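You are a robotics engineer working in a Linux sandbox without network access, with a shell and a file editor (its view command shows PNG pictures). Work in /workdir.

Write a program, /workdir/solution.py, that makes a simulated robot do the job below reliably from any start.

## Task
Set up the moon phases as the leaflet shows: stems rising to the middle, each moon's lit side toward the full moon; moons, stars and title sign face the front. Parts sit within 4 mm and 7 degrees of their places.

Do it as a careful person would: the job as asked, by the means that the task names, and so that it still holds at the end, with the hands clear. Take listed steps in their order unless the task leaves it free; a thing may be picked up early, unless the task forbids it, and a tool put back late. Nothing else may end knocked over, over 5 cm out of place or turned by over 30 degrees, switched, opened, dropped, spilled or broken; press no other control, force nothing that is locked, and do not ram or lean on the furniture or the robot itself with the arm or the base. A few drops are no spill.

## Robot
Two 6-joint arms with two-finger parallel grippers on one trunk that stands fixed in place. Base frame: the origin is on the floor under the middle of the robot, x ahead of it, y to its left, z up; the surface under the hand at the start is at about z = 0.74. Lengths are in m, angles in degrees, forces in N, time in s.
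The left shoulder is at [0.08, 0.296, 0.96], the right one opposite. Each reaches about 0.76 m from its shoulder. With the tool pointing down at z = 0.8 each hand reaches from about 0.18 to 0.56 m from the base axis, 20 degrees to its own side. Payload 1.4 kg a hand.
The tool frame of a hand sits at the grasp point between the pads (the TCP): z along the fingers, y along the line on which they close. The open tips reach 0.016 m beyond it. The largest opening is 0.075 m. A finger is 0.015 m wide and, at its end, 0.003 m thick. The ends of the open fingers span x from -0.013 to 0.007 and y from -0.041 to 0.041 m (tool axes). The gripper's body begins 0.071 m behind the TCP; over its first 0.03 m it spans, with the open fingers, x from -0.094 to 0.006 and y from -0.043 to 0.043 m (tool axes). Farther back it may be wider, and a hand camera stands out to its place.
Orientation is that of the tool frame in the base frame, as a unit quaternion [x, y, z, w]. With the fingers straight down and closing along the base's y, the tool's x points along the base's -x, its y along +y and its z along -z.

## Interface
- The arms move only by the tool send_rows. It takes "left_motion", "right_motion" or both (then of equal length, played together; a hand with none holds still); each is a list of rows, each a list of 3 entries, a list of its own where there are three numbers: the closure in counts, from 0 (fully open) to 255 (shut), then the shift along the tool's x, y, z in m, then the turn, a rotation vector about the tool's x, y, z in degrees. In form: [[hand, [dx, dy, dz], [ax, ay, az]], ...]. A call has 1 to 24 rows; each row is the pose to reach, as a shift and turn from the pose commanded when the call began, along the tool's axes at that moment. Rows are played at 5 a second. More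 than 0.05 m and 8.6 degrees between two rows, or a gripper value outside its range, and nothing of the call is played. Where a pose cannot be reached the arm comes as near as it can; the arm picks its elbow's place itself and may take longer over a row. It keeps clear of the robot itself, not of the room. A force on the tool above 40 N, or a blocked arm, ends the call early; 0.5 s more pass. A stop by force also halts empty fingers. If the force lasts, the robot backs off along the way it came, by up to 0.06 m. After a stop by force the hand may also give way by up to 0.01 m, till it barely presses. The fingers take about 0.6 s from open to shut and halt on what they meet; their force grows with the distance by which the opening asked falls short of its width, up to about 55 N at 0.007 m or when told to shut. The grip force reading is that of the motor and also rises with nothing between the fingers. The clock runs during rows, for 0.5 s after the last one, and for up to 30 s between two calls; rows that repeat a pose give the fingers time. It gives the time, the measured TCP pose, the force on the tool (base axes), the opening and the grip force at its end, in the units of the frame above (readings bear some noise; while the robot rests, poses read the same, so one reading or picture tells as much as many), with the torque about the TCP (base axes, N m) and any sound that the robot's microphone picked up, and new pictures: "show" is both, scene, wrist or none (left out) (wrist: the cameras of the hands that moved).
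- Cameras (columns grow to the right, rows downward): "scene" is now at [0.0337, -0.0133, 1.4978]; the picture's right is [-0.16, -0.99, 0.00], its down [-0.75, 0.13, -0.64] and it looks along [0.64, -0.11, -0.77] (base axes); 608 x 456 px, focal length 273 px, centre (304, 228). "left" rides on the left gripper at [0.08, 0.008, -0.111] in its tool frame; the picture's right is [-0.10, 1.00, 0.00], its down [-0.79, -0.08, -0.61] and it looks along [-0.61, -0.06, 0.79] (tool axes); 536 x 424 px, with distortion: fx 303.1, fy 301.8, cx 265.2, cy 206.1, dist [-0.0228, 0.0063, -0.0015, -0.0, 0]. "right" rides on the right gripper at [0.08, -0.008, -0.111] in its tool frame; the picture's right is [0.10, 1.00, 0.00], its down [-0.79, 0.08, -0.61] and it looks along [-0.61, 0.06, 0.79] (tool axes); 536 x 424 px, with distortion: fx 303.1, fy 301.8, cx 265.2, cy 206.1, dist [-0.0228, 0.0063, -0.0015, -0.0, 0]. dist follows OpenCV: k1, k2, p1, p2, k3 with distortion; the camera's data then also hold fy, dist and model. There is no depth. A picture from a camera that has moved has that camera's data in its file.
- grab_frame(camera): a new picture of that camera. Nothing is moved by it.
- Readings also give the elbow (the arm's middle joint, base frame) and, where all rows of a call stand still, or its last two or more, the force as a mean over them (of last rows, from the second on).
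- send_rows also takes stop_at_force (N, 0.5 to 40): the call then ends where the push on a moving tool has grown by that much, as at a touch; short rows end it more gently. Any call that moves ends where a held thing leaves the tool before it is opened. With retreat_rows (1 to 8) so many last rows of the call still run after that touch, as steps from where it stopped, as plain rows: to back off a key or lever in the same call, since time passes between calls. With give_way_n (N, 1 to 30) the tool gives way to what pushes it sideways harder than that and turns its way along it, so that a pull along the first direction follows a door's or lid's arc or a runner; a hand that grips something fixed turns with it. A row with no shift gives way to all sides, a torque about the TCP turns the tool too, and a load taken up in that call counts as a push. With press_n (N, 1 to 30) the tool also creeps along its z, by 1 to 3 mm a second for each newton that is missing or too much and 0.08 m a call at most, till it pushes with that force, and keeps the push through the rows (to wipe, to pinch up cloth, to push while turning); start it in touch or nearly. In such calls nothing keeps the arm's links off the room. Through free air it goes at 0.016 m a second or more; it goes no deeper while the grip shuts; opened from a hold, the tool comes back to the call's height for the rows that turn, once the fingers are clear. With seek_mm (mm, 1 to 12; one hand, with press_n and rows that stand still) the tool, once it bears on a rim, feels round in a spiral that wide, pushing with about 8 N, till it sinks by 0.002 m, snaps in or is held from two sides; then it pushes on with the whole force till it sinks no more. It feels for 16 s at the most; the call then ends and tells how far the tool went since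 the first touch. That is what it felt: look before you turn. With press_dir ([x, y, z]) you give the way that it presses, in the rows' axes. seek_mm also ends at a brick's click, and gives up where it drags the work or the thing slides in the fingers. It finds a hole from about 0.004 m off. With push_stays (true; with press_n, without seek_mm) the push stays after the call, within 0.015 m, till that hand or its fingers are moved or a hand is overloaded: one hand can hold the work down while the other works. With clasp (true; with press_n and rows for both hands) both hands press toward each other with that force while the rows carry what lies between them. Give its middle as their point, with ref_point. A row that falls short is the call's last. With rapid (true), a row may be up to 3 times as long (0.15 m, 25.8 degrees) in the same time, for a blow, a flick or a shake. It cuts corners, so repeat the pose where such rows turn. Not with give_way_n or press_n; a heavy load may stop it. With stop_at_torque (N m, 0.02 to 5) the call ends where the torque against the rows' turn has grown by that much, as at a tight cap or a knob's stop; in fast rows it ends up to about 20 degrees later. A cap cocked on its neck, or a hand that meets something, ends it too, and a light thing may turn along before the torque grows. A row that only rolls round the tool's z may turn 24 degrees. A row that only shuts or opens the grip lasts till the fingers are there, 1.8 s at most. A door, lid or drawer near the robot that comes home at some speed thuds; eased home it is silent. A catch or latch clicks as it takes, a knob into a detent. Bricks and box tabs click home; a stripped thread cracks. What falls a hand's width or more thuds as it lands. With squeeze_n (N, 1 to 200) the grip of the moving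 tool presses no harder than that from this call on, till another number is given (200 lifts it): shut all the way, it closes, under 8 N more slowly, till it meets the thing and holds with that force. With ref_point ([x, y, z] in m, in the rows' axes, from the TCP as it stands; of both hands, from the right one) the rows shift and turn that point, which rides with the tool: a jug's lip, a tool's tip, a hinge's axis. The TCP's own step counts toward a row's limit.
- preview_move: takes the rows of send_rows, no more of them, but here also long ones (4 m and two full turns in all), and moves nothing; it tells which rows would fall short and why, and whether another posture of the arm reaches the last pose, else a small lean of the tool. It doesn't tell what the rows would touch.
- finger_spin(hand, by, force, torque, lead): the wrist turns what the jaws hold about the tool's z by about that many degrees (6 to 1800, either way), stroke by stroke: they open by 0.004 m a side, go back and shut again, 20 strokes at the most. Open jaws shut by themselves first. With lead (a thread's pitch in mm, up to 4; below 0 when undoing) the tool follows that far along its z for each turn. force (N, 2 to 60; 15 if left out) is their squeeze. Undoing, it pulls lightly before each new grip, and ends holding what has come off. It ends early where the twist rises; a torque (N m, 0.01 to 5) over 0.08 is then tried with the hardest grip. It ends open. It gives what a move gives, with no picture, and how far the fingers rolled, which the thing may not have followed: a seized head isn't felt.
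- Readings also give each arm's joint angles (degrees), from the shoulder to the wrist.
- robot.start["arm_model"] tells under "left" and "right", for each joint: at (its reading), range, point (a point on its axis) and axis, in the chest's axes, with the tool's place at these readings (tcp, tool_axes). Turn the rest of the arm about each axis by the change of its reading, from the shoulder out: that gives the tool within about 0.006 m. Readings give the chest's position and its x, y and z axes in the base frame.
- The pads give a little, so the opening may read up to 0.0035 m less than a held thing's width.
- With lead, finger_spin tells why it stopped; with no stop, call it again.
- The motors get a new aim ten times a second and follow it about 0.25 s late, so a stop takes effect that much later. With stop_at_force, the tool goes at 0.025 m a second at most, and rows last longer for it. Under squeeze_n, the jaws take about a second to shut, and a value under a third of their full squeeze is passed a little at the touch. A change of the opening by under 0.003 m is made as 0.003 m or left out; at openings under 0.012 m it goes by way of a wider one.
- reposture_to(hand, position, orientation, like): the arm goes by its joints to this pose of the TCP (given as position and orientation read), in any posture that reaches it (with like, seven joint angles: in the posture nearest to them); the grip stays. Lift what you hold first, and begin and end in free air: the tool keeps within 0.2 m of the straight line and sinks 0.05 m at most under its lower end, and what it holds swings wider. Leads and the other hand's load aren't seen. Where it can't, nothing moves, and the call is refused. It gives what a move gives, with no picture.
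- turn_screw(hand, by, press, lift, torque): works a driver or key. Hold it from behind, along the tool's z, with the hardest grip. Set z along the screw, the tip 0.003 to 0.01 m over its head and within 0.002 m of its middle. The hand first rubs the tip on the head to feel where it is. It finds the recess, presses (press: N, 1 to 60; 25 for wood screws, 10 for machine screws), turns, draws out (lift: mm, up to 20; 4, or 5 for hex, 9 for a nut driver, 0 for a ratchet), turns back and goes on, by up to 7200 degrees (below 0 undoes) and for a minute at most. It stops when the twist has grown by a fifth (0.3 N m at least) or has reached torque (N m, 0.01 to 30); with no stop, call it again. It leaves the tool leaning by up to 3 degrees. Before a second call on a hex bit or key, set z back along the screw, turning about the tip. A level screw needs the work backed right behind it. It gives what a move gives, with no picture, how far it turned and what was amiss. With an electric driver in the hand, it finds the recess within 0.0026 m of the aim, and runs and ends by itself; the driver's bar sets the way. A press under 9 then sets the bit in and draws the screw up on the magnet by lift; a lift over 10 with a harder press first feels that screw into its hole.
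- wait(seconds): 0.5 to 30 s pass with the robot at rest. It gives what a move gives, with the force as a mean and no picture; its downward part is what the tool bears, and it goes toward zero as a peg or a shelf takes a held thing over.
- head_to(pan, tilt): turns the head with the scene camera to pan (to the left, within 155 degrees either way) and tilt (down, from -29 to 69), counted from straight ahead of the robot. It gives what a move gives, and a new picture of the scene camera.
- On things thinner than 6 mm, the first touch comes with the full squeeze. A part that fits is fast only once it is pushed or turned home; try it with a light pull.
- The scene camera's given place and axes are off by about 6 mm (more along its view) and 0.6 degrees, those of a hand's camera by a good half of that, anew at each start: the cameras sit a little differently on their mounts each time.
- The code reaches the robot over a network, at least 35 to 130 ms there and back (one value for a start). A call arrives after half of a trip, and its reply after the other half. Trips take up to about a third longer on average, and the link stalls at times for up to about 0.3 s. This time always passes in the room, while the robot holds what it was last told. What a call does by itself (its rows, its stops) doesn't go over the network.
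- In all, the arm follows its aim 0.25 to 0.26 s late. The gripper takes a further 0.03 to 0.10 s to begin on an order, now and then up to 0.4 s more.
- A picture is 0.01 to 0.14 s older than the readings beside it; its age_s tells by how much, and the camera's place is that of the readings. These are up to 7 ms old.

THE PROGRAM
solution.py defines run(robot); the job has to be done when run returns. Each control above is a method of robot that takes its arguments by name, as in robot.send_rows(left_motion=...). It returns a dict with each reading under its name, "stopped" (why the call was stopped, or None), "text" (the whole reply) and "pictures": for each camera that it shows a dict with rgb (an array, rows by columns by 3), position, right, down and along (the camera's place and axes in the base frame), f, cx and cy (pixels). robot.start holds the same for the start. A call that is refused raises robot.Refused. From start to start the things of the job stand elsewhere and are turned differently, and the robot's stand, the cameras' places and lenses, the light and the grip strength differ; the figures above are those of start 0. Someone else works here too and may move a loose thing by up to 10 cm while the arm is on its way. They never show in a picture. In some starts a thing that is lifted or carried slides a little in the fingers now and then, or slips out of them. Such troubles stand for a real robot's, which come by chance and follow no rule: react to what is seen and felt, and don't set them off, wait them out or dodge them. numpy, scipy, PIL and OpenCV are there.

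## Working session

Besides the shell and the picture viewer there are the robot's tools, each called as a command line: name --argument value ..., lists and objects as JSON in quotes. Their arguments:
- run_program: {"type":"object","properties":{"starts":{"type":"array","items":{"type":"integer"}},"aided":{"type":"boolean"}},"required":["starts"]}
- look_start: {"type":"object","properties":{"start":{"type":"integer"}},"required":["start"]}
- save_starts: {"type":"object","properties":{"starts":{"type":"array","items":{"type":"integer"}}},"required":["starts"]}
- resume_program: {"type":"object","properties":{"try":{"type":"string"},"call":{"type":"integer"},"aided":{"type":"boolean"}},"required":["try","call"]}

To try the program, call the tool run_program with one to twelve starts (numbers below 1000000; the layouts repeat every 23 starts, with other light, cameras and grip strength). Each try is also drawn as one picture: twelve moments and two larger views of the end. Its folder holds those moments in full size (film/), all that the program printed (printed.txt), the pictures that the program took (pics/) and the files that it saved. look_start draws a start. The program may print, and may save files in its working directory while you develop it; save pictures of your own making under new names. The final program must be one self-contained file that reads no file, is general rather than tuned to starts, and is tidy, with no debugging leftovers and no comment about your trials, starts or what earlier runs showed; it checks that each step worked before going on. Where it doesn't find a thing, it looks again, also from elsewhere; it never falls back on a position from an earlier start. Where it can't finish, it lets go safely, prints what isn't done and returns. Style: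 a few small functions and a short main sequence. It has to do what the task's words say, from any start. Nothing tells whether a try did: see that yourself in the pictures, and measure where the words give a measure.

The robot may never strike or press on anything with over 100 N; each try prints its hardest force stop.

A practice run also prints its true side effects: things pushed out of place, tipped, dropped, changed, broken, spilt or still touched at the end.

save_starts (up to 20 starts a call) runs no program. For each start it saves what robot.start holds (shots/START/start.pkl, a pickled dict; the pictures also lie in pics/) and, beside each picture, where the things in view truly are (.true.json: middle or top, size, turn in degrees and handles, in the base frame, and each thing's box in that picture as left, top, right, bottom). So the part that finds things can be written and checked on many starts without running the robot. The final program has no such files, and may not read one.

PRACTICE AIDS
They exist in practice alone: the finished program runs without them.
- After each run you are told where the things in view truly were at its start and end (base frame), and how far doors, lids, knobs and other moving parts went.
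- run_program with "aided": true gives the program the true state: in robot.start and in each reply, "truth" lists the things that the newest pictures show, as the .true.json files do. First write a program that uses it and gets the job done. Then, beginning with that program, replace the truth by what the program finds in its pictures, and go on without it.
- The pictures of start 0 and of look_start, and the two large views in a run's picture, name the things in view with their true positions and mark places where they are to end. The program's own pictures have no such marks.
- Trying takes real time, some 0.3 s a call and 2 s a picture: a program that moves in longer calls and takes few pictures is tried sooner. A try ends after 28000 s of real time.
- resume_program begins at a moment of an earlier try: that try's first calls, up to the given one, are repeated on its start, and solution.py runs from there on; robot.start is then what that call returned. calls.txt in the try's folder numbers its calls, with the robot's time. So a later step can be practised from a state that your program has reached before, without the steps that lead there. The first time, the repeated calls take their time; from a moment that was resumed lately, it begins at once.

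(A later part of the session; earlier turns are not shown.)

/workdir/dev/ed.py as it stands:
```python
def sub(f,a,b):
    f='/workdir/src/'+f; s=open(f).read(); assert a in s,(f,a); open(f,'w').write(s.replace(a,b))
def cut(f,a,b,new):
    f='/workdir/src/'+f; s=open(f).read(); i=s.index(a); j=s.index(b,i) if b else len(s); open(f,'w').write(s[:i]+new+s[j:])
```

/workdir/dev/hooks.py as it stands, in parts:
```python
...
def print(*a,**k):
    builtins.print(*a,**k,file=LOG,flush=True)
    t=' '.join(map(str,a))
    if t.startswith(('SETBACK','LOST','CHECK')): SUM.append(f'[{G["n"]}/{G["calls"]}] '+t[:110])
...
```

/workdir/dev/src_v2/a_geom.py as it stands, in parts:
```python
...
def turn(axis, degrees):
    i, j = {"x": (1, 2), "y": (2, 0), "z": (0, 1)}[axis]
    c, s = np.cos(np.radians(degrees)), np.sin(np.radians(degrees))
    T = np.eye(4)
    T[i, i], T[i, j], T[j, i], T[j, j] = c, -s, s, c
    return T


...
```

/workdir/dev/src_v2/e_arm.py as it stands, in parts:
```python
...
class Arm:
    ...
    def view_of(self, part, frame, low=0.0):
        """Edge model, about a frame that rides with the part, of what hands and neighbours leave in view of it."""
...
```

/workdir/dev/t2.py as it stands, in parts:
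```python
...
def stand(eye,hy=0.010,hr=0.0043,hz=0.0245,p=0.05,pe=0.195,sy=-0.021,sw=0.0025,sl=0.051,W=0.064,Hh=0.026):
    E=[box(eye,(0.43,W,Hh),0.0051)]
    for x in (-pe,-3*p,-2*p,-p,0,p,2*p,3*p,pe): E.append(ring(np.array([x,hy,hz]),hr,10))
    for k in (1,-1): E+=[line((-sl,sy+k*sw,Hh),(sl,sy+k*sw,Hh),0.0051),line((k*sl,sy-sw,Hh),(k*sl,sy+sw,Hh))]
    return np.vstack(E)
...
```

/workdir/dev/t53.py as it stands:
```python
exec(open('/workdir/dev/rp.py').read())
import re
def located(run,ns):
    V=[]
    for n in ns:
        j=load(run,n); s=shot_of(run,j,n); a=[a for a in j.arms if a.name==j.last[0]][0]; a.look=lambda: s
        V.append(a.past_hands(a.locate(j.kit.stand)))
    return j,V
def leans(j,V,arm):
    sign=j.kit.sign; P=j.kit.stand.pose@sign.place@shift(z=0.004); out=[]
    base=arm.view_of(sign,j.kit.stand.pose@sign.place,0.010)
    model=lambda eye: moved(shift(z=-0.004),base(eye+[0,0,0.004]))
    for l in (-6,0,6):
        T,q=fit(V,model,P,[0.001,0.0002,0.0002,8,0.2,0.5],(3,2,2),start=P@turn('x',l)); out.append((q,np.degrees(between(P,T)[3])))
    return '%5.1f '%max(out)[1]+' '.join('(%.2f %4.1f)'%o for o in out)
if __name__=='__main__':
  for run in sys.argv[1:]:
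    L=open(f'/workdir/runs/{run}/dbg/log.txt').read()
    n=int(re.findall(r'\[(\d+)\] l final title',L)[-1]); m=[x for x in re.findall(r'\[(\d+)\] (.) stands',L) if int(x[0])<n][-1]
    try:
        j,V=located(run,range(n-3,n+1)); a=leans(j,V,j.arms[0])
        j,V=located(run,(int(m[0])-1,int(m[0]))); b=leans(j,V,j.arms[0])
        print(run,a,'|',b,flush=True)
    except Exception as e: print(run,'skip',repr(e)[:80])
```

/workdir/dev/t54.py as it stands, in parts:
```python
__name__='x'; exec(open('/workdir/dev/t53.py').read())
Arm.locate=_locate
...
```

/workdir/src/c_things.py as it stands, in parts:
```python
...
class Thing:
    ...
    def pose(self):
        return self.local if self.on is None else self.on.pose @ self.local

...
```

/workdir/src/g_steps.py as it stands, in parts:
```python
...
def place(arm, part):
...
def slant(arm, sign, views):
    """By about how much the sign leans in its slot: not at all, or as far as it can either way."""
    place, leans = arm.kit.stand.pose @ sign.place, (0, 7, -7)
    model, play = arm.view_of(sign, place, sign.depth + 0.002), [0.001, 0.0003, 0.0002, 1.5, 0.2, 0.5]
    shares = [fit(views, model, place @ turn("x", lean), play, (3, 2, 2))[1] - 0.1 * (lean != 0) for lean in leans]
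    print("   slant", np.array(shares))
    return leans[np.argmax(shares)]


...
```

```bash
cd /workdir && python - <<'EOF'
exec(open('dev/ed.py').read())
sub('g_steps.py','model, play = arm.view_of(sign, place, sign.depth + 0.002)','model, play = arm.view_of(sign, sign.pose, sign.depth + 0.002)')
EOF
cat > dev/t57.py <<'EOF'
__name__='x'; exec(open('/workdir/dev/t53.py').read())
Arm.locate=_locate
_s=shot_of
def shot_of(run,j,n): return _s(run,j,n+{'081':3,'082':3,'083':2}.get(run[:3],0))
def show(run,n):
    j,V=located(run,range(n-3,n+1)); arm=j.arms[0]; sign=j.kit.sign; place=j.kit.stand.pose@sign.place
    model, play = arm.view_of(sign, sign.pose, sign.depth + 0.002), [0.001, 0.0003, 0.0002, 1.5, 0.2, 0.5]
    out=[]
    for lean in (0,6,-6):
        T,q=fit(V,model,place@turn('x',lean),play,(3,2,2)); top=put(inv(place)@T,[0,0,0.028])*1000-[0,0,28]; out.append('%.2f y%4.1f z%4.1f'%(q,top[1],top[2]))
    builtins.print(run,n,' | '.join(out),flush=True)
for run in sys.argv[1:]:
    L=open(f'/workdir/runs/{run}/dbg/log.txt').read()
    for n in re.findall(r'\[(\d+)\] l final title',L)[-9:]:
        try: show(run,int(n))
        except Exception as e: builtins.print(run,n,repr(e)[:50])
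EOF
ls runs/082_start3009/pics | grep png | sort -n | head -6 | xargs; python dev/t57.py 076_start248 083_start248 082_start3009 056_start19 059_start21 059_start3 065_start240 067_start237 067_start243 067_start245 067_start247 073_start233 073_start239 076_start249 076_start250 076_start251
```

```text
1160_right.png 1162_left.png 1163_right.png 1166_scene.png 1169_left.png 1170_left.png
076_start248 340 0.49 y 1.3 z 0.0 | 0.96 y-2.7 z-0.2 | 0.49 y 1.4 z-0.1
083_start248 8 0.48 y 1.5 z-0.0 | 0.96 y-2.5 z-0.2 | 0.48 y 1.6 z-0.1
083_start248 16 0.48 y 1.3 z-0.0 | 0.96 y-2.6 z-0.2 | 0.48 y 1.4 z-0.1
083_start248 23 0.49 y 1.3 z-0.0 | 0.96 y-2.7 z-0.2 | 0.49 y 1.4 z-0.1
083_start248 30 0.49 y 1.2 z-0.0 | 0.96 y-2.7 z-0.2 | 0.49 y 1.4 z-0.1
083_start248 39 0.50 y 1.2 z-0.0 | 0.96 y-2.7 z-0.2 | 0.50 y 1.4 z-0.1
083_start248 47 0.47 y 1.2 z-0.0 | 0.95 y-2.7 z-0.2 | 0.47 y 1.4 z-0.1
082_start3009 8 0.53 y 1.8 z 0.0 | 0.96 y-2.1 z-0.2 | 0.53 y 1.9 z-0.1
082_start3009 17 0.97 y 0.1 z-0.1 | 0.55 y-3.9 z-0.4 | 0.51 y 4.1 z-0.3
082_start3009 26 0.52 y 1.3 z 0.0 | 0.97 y-2.6 z-0.2 | 0.52 y 1.4 z-0.1
082_start3009 33 0.98 y-0.1 z-0.1 | 0.54 y-4.1 z-0.4 | 0.50 y 3.9 z-0.2
082_start3009 40 0.97 y 0.2 z-0.1 | 0.53 y-3.8 z-0.4 | 0.53 y 4.2 z-0.3
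082_start3009 49 0.52 y 1.3 z 0.0 | 0.97 y-2.6 z-0.2 | 0.53 y 1.4 z-0.1
082_start3009 58 0.97 y 0.2 z-0.1 | 0.52 y-3.8 z-0.3 | 0.52 y 4.2 z-0.3
082_start3009 66 0.52 y 1.2 z 0.0 | 0.97 y-2.7 z-0.2 | 0.52 y 1.4 z-0.1
082_start3009 73 0.97 y 0.2 z-0.1 | 0.52 y-3.8 z-0.4 | 0.50 y 4.1 z-0.3
056_start19 255 0.51 y 1.1 z 0.0 | 0.96 y-2.8 z-0.2 | 0.52 y 1.2 z-0.1
059_start21 338 0.50 y 1.3 z-0.0 | 0.98 y-2.5 z-0.2 | 0.50 y 1.4 z-0.1
059_start3 361 0.96 y 0.3 z-0.1 | 0.52 y-3.8 z-0.3 | 0.53 y 4.3 z-0.3
059_start3 371 0.95 y 0.4 z-0.1 | 0.52 y-3.7 z-0.3 | 0.53 y 4.3 z-0.3
065_start240 326 0.49 y 1.0 z-0.0 | 0.97 y-2.8 z-0.3 | 0.49 y 1.1 z-0.1
067_start237 356 0.50 y 1.2 z-0.0 | 0.96 y-2.8 z-0.2 | 0.50 y 1.3 z-0.1
067_start243 317 0.51 y 1.0 z-0.0 | 0.96 y-2.8 z-0.3 | 0.51 y 1.2 z-0.1
067_start243 327 0.48 y 1.1 z-0.0 | 0.94 y-2.8 z-0.2 | 0.49 y 1.2 z-0.1
067_start245 471 0.93 y-0.1 z-0.1 | 0.50 y-4.2 z-0.4 | 0.48 y 3.8 z-0.3
067_start245 505 0.94 y-0.1 z-0.1 | 0.49 y-4.2 z-0.4 | 0.47 y 3.9 z-0.3
067_start247 305 0.49 y 1.0 z 0.0 | 0.96 y-2.8 z-0.2 | 0.49 y 1.1 z-0.1
067_start247 321 0.48 y 1.0 z-0.0 | 0.95 y-2.8 z-0.2 | 0.49 y 1.1 z-0.1
067_start247 337 0.51 y 1.1 z-0.0 | 0.96 y-2.8 z-0.2 | 0.51 y 1.2 z-0.1
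073_start233 305 0.97 y 0.3 z-0.1 | 0.52 y-3.8 z-0.3 | 0.54 y 4.2 z-0.3
073_start239 334 0.98 y 0.4 z-0.1 | 0.54 y-3.7 z-0.3 | 0.55 y 4.3 z-0.3
073_start239 349 0.96 y 0.4 z-0.1 | 0.56 y-3.6 z-0.2 | 0.53 y 4.3 z-0.3
076_start249 297 0.96 y 0.2 z-0.1 | 0.55 y-3.9 z-0.3 | 0.50 y 4.2 z-0.3
076_start250 327 0.95 y 0.3 z-0.1 | 0.53 y-3.7 z-0.3 | 0.52 y 4.3 z-0.3
076_start251 297 0.96 y 0.1 z-0.1 | 0.56 y-3.9 z-0.3 | 0.50 y 3.9 z-0.3
```

```bash
cd /workdir && ls dev dev/src 2>/dev/null | head -150 && grep -n "leans" -r dev/src src 2>/dev/null
```

```text
dev:
__pycache__
b1.py
b2.py
b3.py
base.py
build.py
data.py
dry.py
dryall.sh
dv.py
ed.py
final_v1.py
final_v2.py
fing.py
hooks.py
k2.py
kin.py
last.py
lg.sh
lib.py
mont.py
res.sh
rh.py
rp.py
sign_head.py
signs.pkl
signs2.pkl
sm.sh
sol_drops.py
sol_resume_moons.py
sol_sign.py
sol_sign2.py
sol_sign3.py
sol_sign4.py
sol_truth.py
sol_wedge.py
sol_whole.py
src_v2
t1.py
t10.py
t11.py
t12.py
t13.py
t14.py
t15.py
t16.py
t17.py
t18.py
t19.py
t2.py
t20.py
t21.py
t22.py
t23.py
t24.py
t25.py
t26.py
t27.py
t28.py
t29.py
t3.py
t30.py
t31.py
t32.py
t33.py
t34.py
t35.py
t4.py
t40.py
t41.py
t42.py
t43.py
t44.py
t45.py
t46.py
t47.py
t5.py
t50.py
t51.py
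t52.py
t53.py
t54.py
t55.py
t56.py
t57.py
t6.py
t7.py
t8.py
t9.py
top.py
truth.py
vis.py
vw.py
src/g_steps.py:354:    """By about how much the sign leans in its slot: not at all, or as far as it can either way."""
src/g_steps.py:355:    place, leans = arm.kit.stand.pose @ sign.place, (0, 7, -7)
src/g_steps.py:357:    shares = [fit(views, model, place @ turn("x", lean), play, (3, 2, 2))[1] - 0.1 * (lean != 0) for lean in leans]
src/g_steps.py:359:    return leans[np.argmax(shares)]
src/d_survey.py:41:    """The leaflet is the large white patch; its lower edge stands on the table and it leans back from there."""
```

```bash
cd /workdir && wc -l src/*.py && sed -n 300,420p src/g_steps.py && cat dev/sol_wedge.py && cat dev/build.py
```

```text
   208 src/a_geom.py
   262 src/b_vision.py
   224 src/c_things.py
    95 src/d_survey.py
    95 src/d_tmoons.py
    29 src/d_usign.py
   288 src/e_arm.py
   116 src/f_plan.py
    73 src/f_route.py
   396 src/g_steps.py
   362 src/h_loose.py
   221 src/i_job.py
  2369 total
    yaw = place_options(arm, part, inv(part.local), width, near(kit.cloud(part, part.stem), kit.stand.pose @ part.place))[1]
    print("   place", yaw)
    insert(arm, part, yaw)
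    right_up(arm, part)
    release(arm, part, width, watched=True)


def off_front(part):
    return wrap(yaw_of(part.place) - yaw_of(part.local), part.period) if part.period else 0


def off_place(part):
    return norm(put(part.local - part.place, [0, 0, part.middle])[:2])


def straight(part):
    return abs(off_front(part)) < 3.5 and (part.stem is None or off_place(part) < 0.0033)


def turn_held(arm, part, swing, end):
    """Turns a gripped part in its seat by about the swing, till its yaw is the end."""
    stand = arm.kit.stand
    seat = put(stand.pose @ part.place, [0, 0, -0.003])
    for _ in range(3):
        now = yaw_of(part.pose)
        swing += wrap(end - now - swing, part.period)
        arm.log(f"swing {swing:.1f}", between(stand.pose @ part.place, part.pose))
        if abs(swing) < 1:
            return
        arm.glide(*[upright(*seat, now + a) @ inv(part.local) for a in span(0, swing, 8)[1:]])
        arm.lag[[0, 4, 5]] = (joints(arm.side, arm.read) - joints(arm.side, arm.aim))[[0, 4, 5]]
        arm.locate(stand)
        swing = 0


def twist(arms, part):
    """Turns a part in its seat, in as many strokes as it takes, till it faces the front and stands upright."""
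    for _ in range(6):
        if straight(part):
            return
        angle = off_front(part)
        arm, grip, width, swing = plan_twist(arms, part, angle)
        print(" twist", part.name, arm.name, width, "tilt", round(lean_of(grip @ turn("y", 180))), grip[:3, 3], angle, swing, arms[0].merit)
        end = yaw_of(part.pose) + swing
        grasp(arm, part, grip, width)
        try:
            turn_held(arm, part, swing, end)
            right_up(arm, part)
        finally:
            release(arm, part, width)
    raise Setback(f"the {part.name} does not turn to the front")


def slant(arm, sign, views):
    """By about how much the sign leans in its slot: not at all, or as far as it can either way."""
    place, leans = arm.kit.stand.pose @ sign.place, (0, 7, -7)
    model, play = arm.view_of(sign, sign.pose, sign.depth + 0.002), [0.001, 0.0003, 0.0002, 1.5, 0.2, 0.5]
    shares = [fit(views, model, place @ turn("x", lean), play, (3, 2, 2))[1] - 0.1 * (lean != 0) for lean in leans]
    print("   slant", np.array(shares))
    return leans[np.argmax(shares)]


def unwedge(arms, sign):
    """Closes the fingertips loosely round the top of a sign that sticks aslant in its slot, so that it settles upright."""
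    arm, grip = plan_pinch(arms, sign)
    print(" unwedge", arm.name, grip[:3, 3] * 1000, grip[:3, 2], arms[0].merit)
    sign.failed.append((arm, grip))
    straddle(arm, arm.kit.stand, sign.place @ grip, 0.008, 0.022)
    arm.fingers(0.007)
    print("   opening", arm.opening)
    arm.fingers(0.022)
    arm.glide(arm.pose @ shift(z=-0.025), standoff(arm, arm.pose, arm.gap))
    sign.local, sign.wedged = sign.place, False


def slide(arm, grip, route):
    """Slides the stand along a route with part of its weight taken up, leading it by as much as it trails."""
    stand, lead = arm.kit.stand, np.zeros(3)

    def short_of(T):
        return np.r_[(T - stand.pose)[:2, 3], wrap(yaw_of(T) - yaw_of(stand.pose))]
    grasp(arm, stand, grip, stand.size[1])
    try:
        for T in route[:-1:2] + route[-1:] * 4:
            if T is route[-1] and (abs(short_of(T)) < [0.005, 0.005, 2]).all():
                break
            x, y, yaw = np.clip(lead + 0.5 * short_of(T), [-0.045, -0.045, -10], [0.045, 0.045, 10])
            arm.glide(shift(x, y, 0.031) @ T @ turn("z", yaw) @ inv(stand.local))
            print("   slide", short_of(T) * [1000, 1000, 1], lead * [1000, 1000, 1])
            lead = np.clip(lead + 0.6 * short_of(T), [-0.035, -0.035, -8], [0.035, 0.035, 8])
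            if (abs(short_of(T)) > [0.04, 0.04, 15]).any():
                raise Setback("the stand does not follow")
    finally:
        stand.on, stand.local = None, level(stand.pose)
        arm.relax()
        arm.fingers(OPEN)
        arm.glide(arm.pose @ shift(z=-0.05))
exec(open('/workdir/dev/lib.py').read()); exec(open('/workdir/dev/hooks.py').read())
def run(robot):
    job=adopt(robot); sign=job.kit.sign
    try:
        for k in range(ROUNDS):
            job.persist(job.inspect,0)
            if sign.wedged: job.build(); continue
            print('SETBACK upright')
            if k>ROUNDS-3: break
            arm,grip=plan_pinch(job.arms,sign)
            straddle(arm,job.kit.stand,sign.place@shift(y=-0.0055)@grip,0.008,0.022); arm.fingers(0.005); arm.fingers(0.022)
            arm.glide(arm.pose @ shift(z=-0.025), standoff(arm, arm.pose, arm.gap)); sign.failed=sign.failed[-3:]
        check(job)
    finally: finish()
ROUNDS=10
import glob,re,ast,builtins,sys
src=''.join(open(f).read() for f in sorted(glob.glob('/workdir/src/*.py')))
drop=re.compile(r'^\s*(arm\.log\(|self\.arms\[0\]\.log\(|print\((?!"Gave up|"Not done)|board\.score =|self\.quality =|arms\[0\]\.merit =|if -1 < best\[0\]|chosen = way)')
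out='\n'.join(l for l in src.split('\n') if not drop.match(l))
tree=ast.parse(out); open(sys.argv[1] if len(sys.argv)>1 else '/workdir/solution.py','w').write(out)
loads=[n.id for n in ast.walk(tree) if isinstance(n,ast.Name) and isinstance(n.ctx,ast.Load)]+[n.attr for n in ast.walk(tree) if isinstance(n,ast.Attribute) and isinstance(n.ctx,ast.Load)]
for f in ast.walk(tree):
    if isinstance(f,(ast.FunctionDef,ast.ClassDef)) and f.name not in loads and f.name not in('run','__init__'): print('unused def',f.name)
    if isinstance(f,ast.FunctionDef):
        st={n.id for n in ast.walk(f) if isinstance(n,ast.Name) and isinstance(n.ctx,ast.Store)}|{a.arg for a in f.args.args}
        ld={n.id for n in ast.walk(f) if isinstance(n,ast.Name) and isinstance(n.ctx,ast.Load)}
        if st-ld-{'_','self'}: print('unused in',f.name,st-ld-{'_','self'})
stores={n.id for n in ast.walk(tree) if isinstance(n,ast.Name) and isinstance(n.ctx,ast.Store)}|{n.name for n in ast.walk(tree) if isinstance(n,(ast.FunctionDef,ast.ClassDef,ast.ExceptHandler))}|{n.arg for n in ast.walk(tree) if isinstance(n,ast.arg)}|{(n.asname or n.name) for n in ast.walk(tree) if isinstance(n,ast.alias)}
print('undefined',{n.id for n in ast.walk(tree) if isinstance(n,ast.Name)}-stores-set(dir(builtins)),'unused names',{s for s in stores if s and s not in loads}-{'_','run','__init__'})
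print('unused attrs',{n.attr for n in ast.walk(tree) if isinstance(n,ast.Attribute) and isinstance(n.ctx,ast.Store)}-set(loads))
print(len(out.split('\n')),'lines; longest',max(map(len,out.split('\n'))))
```

```bash
cd /workdir && cat src/i_job.py
```

```text
# ---------------------------------------------------------------- the job

class Job:
    def __init__(self, robot):
        self.robot, self.kit, self.head_error, self.first_sight, self.sign_read = robot, Kit(), np.zeros(3), None, False
        self.arms = [Arm(robot, self.kit, name) for name in ("left", "right")]
        self.arms[0].other, self.arms[1].other = self.arms[::-1]

    def survey(self):
        """Maps the table with the head camera, the arms out of the way."""
        for arm in self.arms:
            arm.park()
        for pan, tilt in ((0, 60), (15, 55), (-15, 55)):
            shot = Shot(self.robot.head_to(pan=pan, tilt=tilt)["pictures"]["scene"])
            shot.camera = shift(*self.head_error) @ shot.camera
            missing = map_table(self.kit, shot)
            if not missing:
                break
        if not all(board.known for board in missing):
            raise Setback("cannot find the " + " and the ".join(board.name for board in missing))
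        return shot

    def calibrate(self):
        """Lets each hand find its fingers and its rack, and shifts the map to where the hands see it."""
        for arm, rack in zip(self.arms, (self.kit.moon_rack, self.kit.stem_rack)):
            spot = put(rack.pose, [0, 0, 0.02])
            for heading in (0, 30, -30):
                look_from(arm, spot, bearing(arm, spot) + heading, 5)
                if arm.find_fingers():
                    break
                print("SETBACK (fingers not found)")
            arm.wood = board_tone(arm.past_hands(arm.locate(rack, wide=True)), rack)
        self.head_error = -np.mean([arm.error[6:] for arm in self.arms], 0) * [1, 1, 0]
        for thing in self.kit.boards + [self.kit.leaflet]:
            if thing.local is not None:
                thing.local = shift(*self.head_error) @ thing.local
        for arm in self.arms:
            arm.error[6:] += self.head_error
            arm.usual = arm.error.copy()

    def bring_stand(self):
        for _ in range(6):
            route, gain = stand_route(self.kit)
            print("route", len(route), gain, route[0][:2, 3], yaw_of(route[0]), route[-1][:2, 3], yaw_of(route[-1]))
            if gain < 1.5 or len(route) < 3:
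                return
            arm, grip, count = plan_slide(self.arms, route)
            slide(arm, grip, route[:count])
            self.survey()

    def find_moons(self):
        arm, rack, views = self.arms[0], self.kit.moon_rack, []
        spot = put(rack.pose, [0, 0, 0.035])
        for heading, tilt in ((-45, 20), (0, 30), (45, 20)):
            look_from(arm, spot, bearing(arm, spot) + heading, tilt)
            views.append(arm.past_hands(arm.locate(rack)))
        name_moons(self.kit, self.kit.moons, views)

    def prepare(self):
        for step in (self.survey, self.calibrate, self.find_moons, self.survey, self.bring_stand):
            self.persist(step)
        self.first_sight = self.survey()
        for part in self.kit.parts:
            part.seats = [(part.on, part.local), (self.kit.stand, part.place)]

    def likely_spots(self, part):
        """Where a lost part may be: in a seat, on the table or caught on other parts below where it was, or where something is new."""
        last, others = put(part.last_seen, [0, 0, part.middle]), self.kit.cloud(self.kit.leaflet)
        news = list(new_spots(self.kit, self.first_sight, self.survey(), last))
        seats = [put(board.pose @ local, [0, 0, part.middle]) for board, local in part.seats]
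        below = others[(norm((others - last)[:, :2], axis=1) < 0.04) & (others[:, 2] < last[2] + 0.03), 2].max(initial=0)
        return ([seat for seat in seats if norm(seat - last) < 0.01] + [news[0], np.r_[last[:2], TABLE + 0.02]]
                + [np.r_[last[:2], below]] * int(below > TABLE + 0.06) + news[1:])

    def find_part(self, part):
        """Searches the likely spots, from several sides, till the part is seen clearly; else takes the best that was seen."""
        if part.known:
            part.lose()
        spots, finds = self.likely_spots(part), [(0, None, None)]
        for heading, least in ((0, 0.56), (50, 0.5), (-50, 0.45)):
            for spot in spots:
                if finds[-1][0] < 0.68:
                    with suppress(Blocked):
                        finds.append(find_near(self.arms[int(spot[1] < 0)], part, spot, heading))
            quality, on, local = max(finds, key=lambda found: found[0])
            if quality > least:
                part.on, part.local = on, local
                print("   at rest", put(part.pose, [0, 0, part.middle]) * 1000, lean_of(part.pose))
                return
        raise Blocked(f"the {part.name} is nowhere to be seen")

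    def seated(self, part):
        return part.on is self.kit.stand and part.local[2, 3] < part.place[2, 3] + 0.0035 and lean_of(part.local) < 10

    def done(self, part):
        return self.seated(part) and straight(part) and not part.wedged

    def set_part(self, part):
        if part.on is None:
            self.find_part(part)
        if part.on is None:
            retrieve(self.arms, part)
        elif part.on in self.kit.boards and not self.seated(part):
            pick(self.arms, part)
        if part.passing:
            hand_over(part.on, part)
        if part.on in self.arms:
            place(part.on, part)
        if part.wedged:
            unwedge(self.arms, part)
        twist(self.arms, part)

    def build(self):
        """Sets the parts in their order. One that is blocked waits till another is set."""
        tries, waiting = dict.fromkeys(self.kit.parts, 0), []
        while True:
            ready = [part for part in self.kit.parts if not self.done(part) and tries[part] < 7 and part not in waiting
                     and (part.stem is None or self.done(part.stem))]
            if not ready:
                return
            part = ready[0]
            tries[part] += 1
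            try:
                self.set_part(part)
                waiting.clear()
            except Setback as setback:
                self.recover(setback, part)
                if part.on in self.arms and tries[part] in (4, 7):
                    self.persist(lay_down, part.on, part)
                elif part.on not in self.arms and isinstance(setback, Blocked):
                    tries[part] -= part.known
                    waiting.append(part)

    def inspect(self, aside):
        """Looks at the stand from four places and measures what is on it; a part that is not seen there is lost."""
        stand, views, maps = self.kit.stand, [], []
        for arm in self.arms:
            arm.other.park()
            for along, heading in ((-0.02, -5), (0.08, -35)):
                look_from(arm, put(stand.pose, [-along * arm.side, 0, 0.11]), yaw_of(stand.pose) + 90 + heading * arm.side + aside, 20)
                views.append(arm.past_hands(arm.locate(stand)))
                maps.append(colour_maps(views[-1], arm.wood))
        self.arms[1].park()
        crowned = [moon.stem for moon in self.kit.moons if moon.on is stand]
        for part in self.kit.parts:
            if part.on is stand and part not in crowned:
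                try:
                    measure_standing(self.arms[0], part, views, loosely=True)
                    self.arms[0].log("final " + part.name, between(part.place, part.local))
                    print("      ", true_error(self.kit, part), "off", off_place(part) * 1000)
                except Missing:
                    print("SETBACK missing at the end", part.name)
                    part.lose()
        for moon in self.kit.moons:
            if moon.on is stand and lit_side_wrong(moon, views, maps):
                print("SETBACK lit side wrong", moon.name)
                moon.local = moon.local @ turn("z", 180)
        self.check_sign(views)

    def check_sign(self, views):
        """Notes whether the sign sticks aslant in its slot, and whether it can be read from the front."""
        sign, self.sign_read = self.kit.sign, False
        if sign.on is self.kit.stand:
            lean = slant(self.arms[0], sign, views)
            if lean:
                print("SETBACK wedged", lean)
                sign.local, sign.wedged = sign.place @ turn("x", lean), True
            self.sign_read = max(legibility(view, sign.pose) for view in views) > 0.5
        print("   sign read", self.sign_read)

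    def recover(self, setback, thing):
        """Draws back, notes what has failed or gone missing and maps the table anew."""
        print("SETBACK", setback)
        thing.failed, thing.tried = thing.failed + thing.tried, []
        if isinstance(setback, Missing) and setback.part is thing and thing.on not in self.arms and thing in self.kit.parts:
            thing.lose()
        for last in (False, False, True):
            for arm in self.arms:
                arm.retreat()
                arm.error, arm.last_fix, arm.located = arm.usual.copy(), np.zeros(3), set()
            with suppress(*[] if last else [Setback]):
                return self.survey()

    def persist(self, step, *args):
        for _ in range(3):
            try:
                return step(*args)
            except Setback as setback:
                self.recover(setback, self.kit.stand)
        return step(*args)

    def withdraw(self):
        """Puts down what a hand still holds and takes both hands clear."""
        for arm in self.arms:
            if arm.held:
                with suppress(Setback):
                    lay_down(arm, arm.held)
        for arm in self.arms:
            with suppress(Setback):
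                arm.park()

    def undone(self):
        return [part.name for part in self.kit.parts if not self.done(part) or part is self.kit.sign and not self.sign_read]


def run(robot):
    job = Job(robot)
    try:
        job.prepare()
        for aside in (0, 25, -25, 0, 25):
            job.build()
            job.persist(job.inspect, aside)
            if not job.undone():
                break
    except Setback as setback:
        print("Gave up:", setback)
    job.withdraw()
    if job.undone():
        print("Not done:", ", ".join(job.undone()))
```

```bash
cd /workdir && sed -i 's/sign.place, (0, 7, -7)/sign.place, (0, 6, -6)/' src/g_steps.py && cat dev/res.sh; cat dev/lg.sh; cat dev/lib.py | head -20; diff solution.py dev/sol_wedge.py; tail -3 solution.py
```

```text
# res.sh run call 'python statements'
d=$(ls -d /workdir/runs/$1* | head -1); f=$d/dbg/c$2.pkl; [ -n "$4" ] && f=$4
cat > /workdir/solution.py <<EOT
exec(open('/workdir/dev/lib.py').read()); exec(open('/workdir/dev/hooks.py').read())
def run(robot):
    job=restore('$f',Spy(robot)); kit=job.kit
    $3
    whole(job,False)
EOT
# compact log: lg.sh run [from-regex]
grep -v " q 0\.[6-9]\| sink \|  opening\| slide \| held \[\| hand \[\| grasp \[\| align \|TRUE.*vs\| swing " /workdir/runs/$1*/dbg/log.txt | sed 's/  */ /g' | cut -c1-${2:-150}
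import glob,sys,pickle
sys.path.insert(0,'/workdir/dev')
for f in sorted(glob.glob('/workdir/src/*.py')): exec(compile(open(f).read(),f,'exec'))
from mont import mont
np.set_printoptions(suppress=True,precision=2,linewidth=160)
def canvas(s,z=1,g=0.7):
    im=cv2.cvtColor((255*(s.rgb/255.)**g).astype(np.uint8),cv2.COLOR_RGB2BGR); im[s.free==0]=im[s.free==0]*0.7
    return cv2.resize(im,None,fx=z,fy=z,interpolation=cv2.INTER_CUBIC)
def draw(im,s,T,E,z=1,col=(0,255,0)):
    for u in s.pixels(T,E[:,:3]):
        if abs(u).max()<2000: cv2.circle(im,tuple(((u+0.5)*z*16-8).astype(int)),9,col,-1,cv2.LINE_AA,4)
    return im
15c15
< ROUNDS=7
---
> ROUNDS=10
        check(job)
    finally: finish()
ROUNDS=7
```

resume_program --try "076_start248" --call 1129 --aided true

```text
start 248: the program ran to its end; ended at 1886 s after 231 calls; force stops 0; side effects: none; picture: runs/084_start248/film.png
truly, at the start (base frame, m): slate stand middle [0.487, 0.054, 0.753], turned -92.0 degrees; shortest stem middle [0.433, -0.297, 0.769], turned 82.0 degrees; crescent moon middle [0.511, 0.367, 0.783], turned -78.0 degrees; short stem middle [0.505, -0.252, 0.78], turned 82.0 degrees; half moon middle [0.618, 0.445, 0.783], turned 102.0 degrees; tall stem middle [0.554, -0.37, 0.791], turned 82.0 degrees; gibbous moon middle [0.438, 0.423, 0.783], turned -78.0 degrees; tallest stem middle [0.562, -0.316, 0.802], turned 82.0 degrees; full moon middle [0.566, 0.47, 0.783], turned -100.0 degrees; tall stem middle [0.49, -0.361, 0.791], turned 82.0 degrees; gibbous moon middle [0.572, 0.369, 0.783], turned 102.0 degrees; short stem middle [0.569, -0.261, 0.78], turned 82.0 degrees; half moon middle [0.444, 0.359, 0.783], turned 132.0 degrees; shortest stem middle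 [0.441, -0.243, 0.769], turned 82.0 degrees; crescent moon middle [0.495, 0.445, 0.783], turned -78.0 degrees; star pin middle [0.425, -0.352, 0.772], turned -98.0 degrees
truly, at the end (base frame, m): slate stand middle [0.413, 0.04, 0.753], turned -73.0 degrees; shortest stem middle [0.465, -0.101, 0.773], turned 102.0 degrees; crescent moon middle [0.465, -0.099, 0.815], turned 105.0 degrees; short stem middle [0.451, -0.053, 0.784], turned 128.0 degrees; half moon middle [0.45, -0.052, 0.837], turned 106.0 degrees; tall stem middle [0.409, 0.091, 0.795], turned 127.0 degrees; gibbous moon middle [0.409, 0.089, 0.859], turned -69.0 degrees; tallest stem middle [0.423, 0.043, 0.806], turned 122.0 degrees; full moon middle [0.423, 0.043, 0.88], turned -74.0 degrees; tall stem middle [0.437, -0.005, 0.795], turned 128.0 degrees; gibbous moon middle [0.437, -0.005, 0.858], turned 107.0 degrees; short stem middle [0.394, 0.138, 0.784], turned 134.0 degrees; half moon middle [0.394, 0.137, 0.837], turned -72.0 degrees; shortest stem middle [0.38, 0.186, 0.773], turned 143.0 degrees; crescent moon middle [0.38, 0.185, 0.815], turned -73.0 degrees; star pin middle [0.478, -0.144, 0.776], turned 107.0 degrees
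[8/33] SETBACK wedged 6
[16/75] SETBACK upright
[23/112] SETBACK wedged 6
[30/150] SETBACK upright
[37/186] SETBACK wedged 6
[44/225] SETBACK upright
[44/231] CHECK ['gibbous moon 2.0mm yaw 4 tilt 3', 'half moon 1.9mm yaw -1 tilt 3', 'half moon 1.7mm yaw 1 tilt 4', 'cr
```

```bash
cd /workdir && python dev/build.py && cp solution.py dev/final_v3.py && rm -rf dev/src_v3 && cp -r src dev/src_v3 && grep -n "print(\|open(\|truth\|true_" solution.py; grep -n "#" solution.py | head -60; sed -n 1,60p solution.py
```

```text
unused in edges {'low'}
undefined set() unused names set()
unused attrs set()
2320 lines; longest 143
729:def footprint(T, size, margin=0.0):
782:            score, T = rectangle(likeness * ~taken * (footprint(board.local, board.size, 0.14) if board.known else 1), board.size)
787:        taken |= footprint(board.local, board.size, 0.008)
973:    def learn(self, true_pose):
980:            self.error = self.error + gain @ between(now, true_pose)
1187:        true_pose = guess @ inv(seen) @ self.pose
1188:        off = norm((true_pose - self.pose)[:2, 3])
1191:        self.learn(true_pose)
1454:    true_pose, part.local, tally = fits[np.argmax([(f[2][:2] @ [1, -0.55]).sum() - 14 * k for k, f in enumerate(fits)])]
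1455:    arm.learn(true_pose)
2316:        print("Gave up:", setback)
2319:        print("Not done:", ", ".join(job.undone()))
42:# ---------------------------------------------------------------- poses
109:# ---------------------------------------------------------------- arm and gripper
211:# ---------------------------------------------------------------- pictures and edge models
473:# ---------------------------------------------------------------- the things of the kit
635:# The robot's own plate and shoulders, and the room's door beside the table.
697:# ---------------------------------------------------------------- map of the table
791:# ---------------------------------------------------------------- telling the moons apart
885:# ---------------------------------------------------------------- reading the sign
887:# The thick strokes of the lettering: mm from the sign's left end, at their top and at their foot.
913:# ---------------------------------------------------------------- one arm
1197:# ---------------------------------------------------------------- choosing grips
1310:# ---------------------------------------------------------------- a good place for the stand
1383:# ---------------------------------------------------------------- taking and setting parts
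1759:# ---------------------------------------------------------------- parts that have fallen
2111:# ---------------------------------------------------------------- the job
"""Sets up the moon-phase display: stems, moons, stars and title sign, in the order of the leaflet.

The head camera gives a map of the table. The hand cameras give exact poses by fitting edge models of the
things to their pictures. Every grip and every insertion is looked at, corrected and checked.
Poses are 4x4 matrices; a part's origin is its foot, z runs up, x along its width and -y to its front.
"""
import itertools
from contextlib import suppress
from functools import partial

import cv2
import numpy as np
from numpy.linalg import inv, norm
from scipy.optimize import linear_sum_assignment
from scipy.sparse import coo_matrix
from scipy.sparse.csgraph import dijkstra
from scipy.spatial import ConvexHull
from scipy.spatial.distance import cdist
from scipy.spatial.transform import Rotation

TABLE = 0.74
OPEN = 0.075
SPARE = 0.008


class Setback(Exception):
    """A step did not work out; the caller may look again and retry."""


class Blocked(Setback):
    """There is no room for a step as things stand; it may be tried again after others."""


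class Missing(Setback):
    """A part is not where it was believed to be."""

    def __init__(self, part):
        super().__init__(f"the {part.name} is not where it was")
        self.part = part


# ---------------------------------------------------------------- poses

def shift(x=0.0, y=0.0, z=0.0):
    T = np.eye(4)
    T[:3, 3] = x, y, z
    return T


def turn(axis, degrees):
    i, j = {"x": (1, 2), "y": (2, 0), "z": (0, 1)}[axis]
    c, s = np.cos(np.radians(degrees)), np.sin(np.radians(degrees))
    T = np.eye(4)
    T[i, i], T[i, j], T[j, i], T[j, j] = c, -s, s, c
    return T


def pose(rotation, position):
    T = shift(*position)
    T[:3, :3] = rotation.as_matrix()
```

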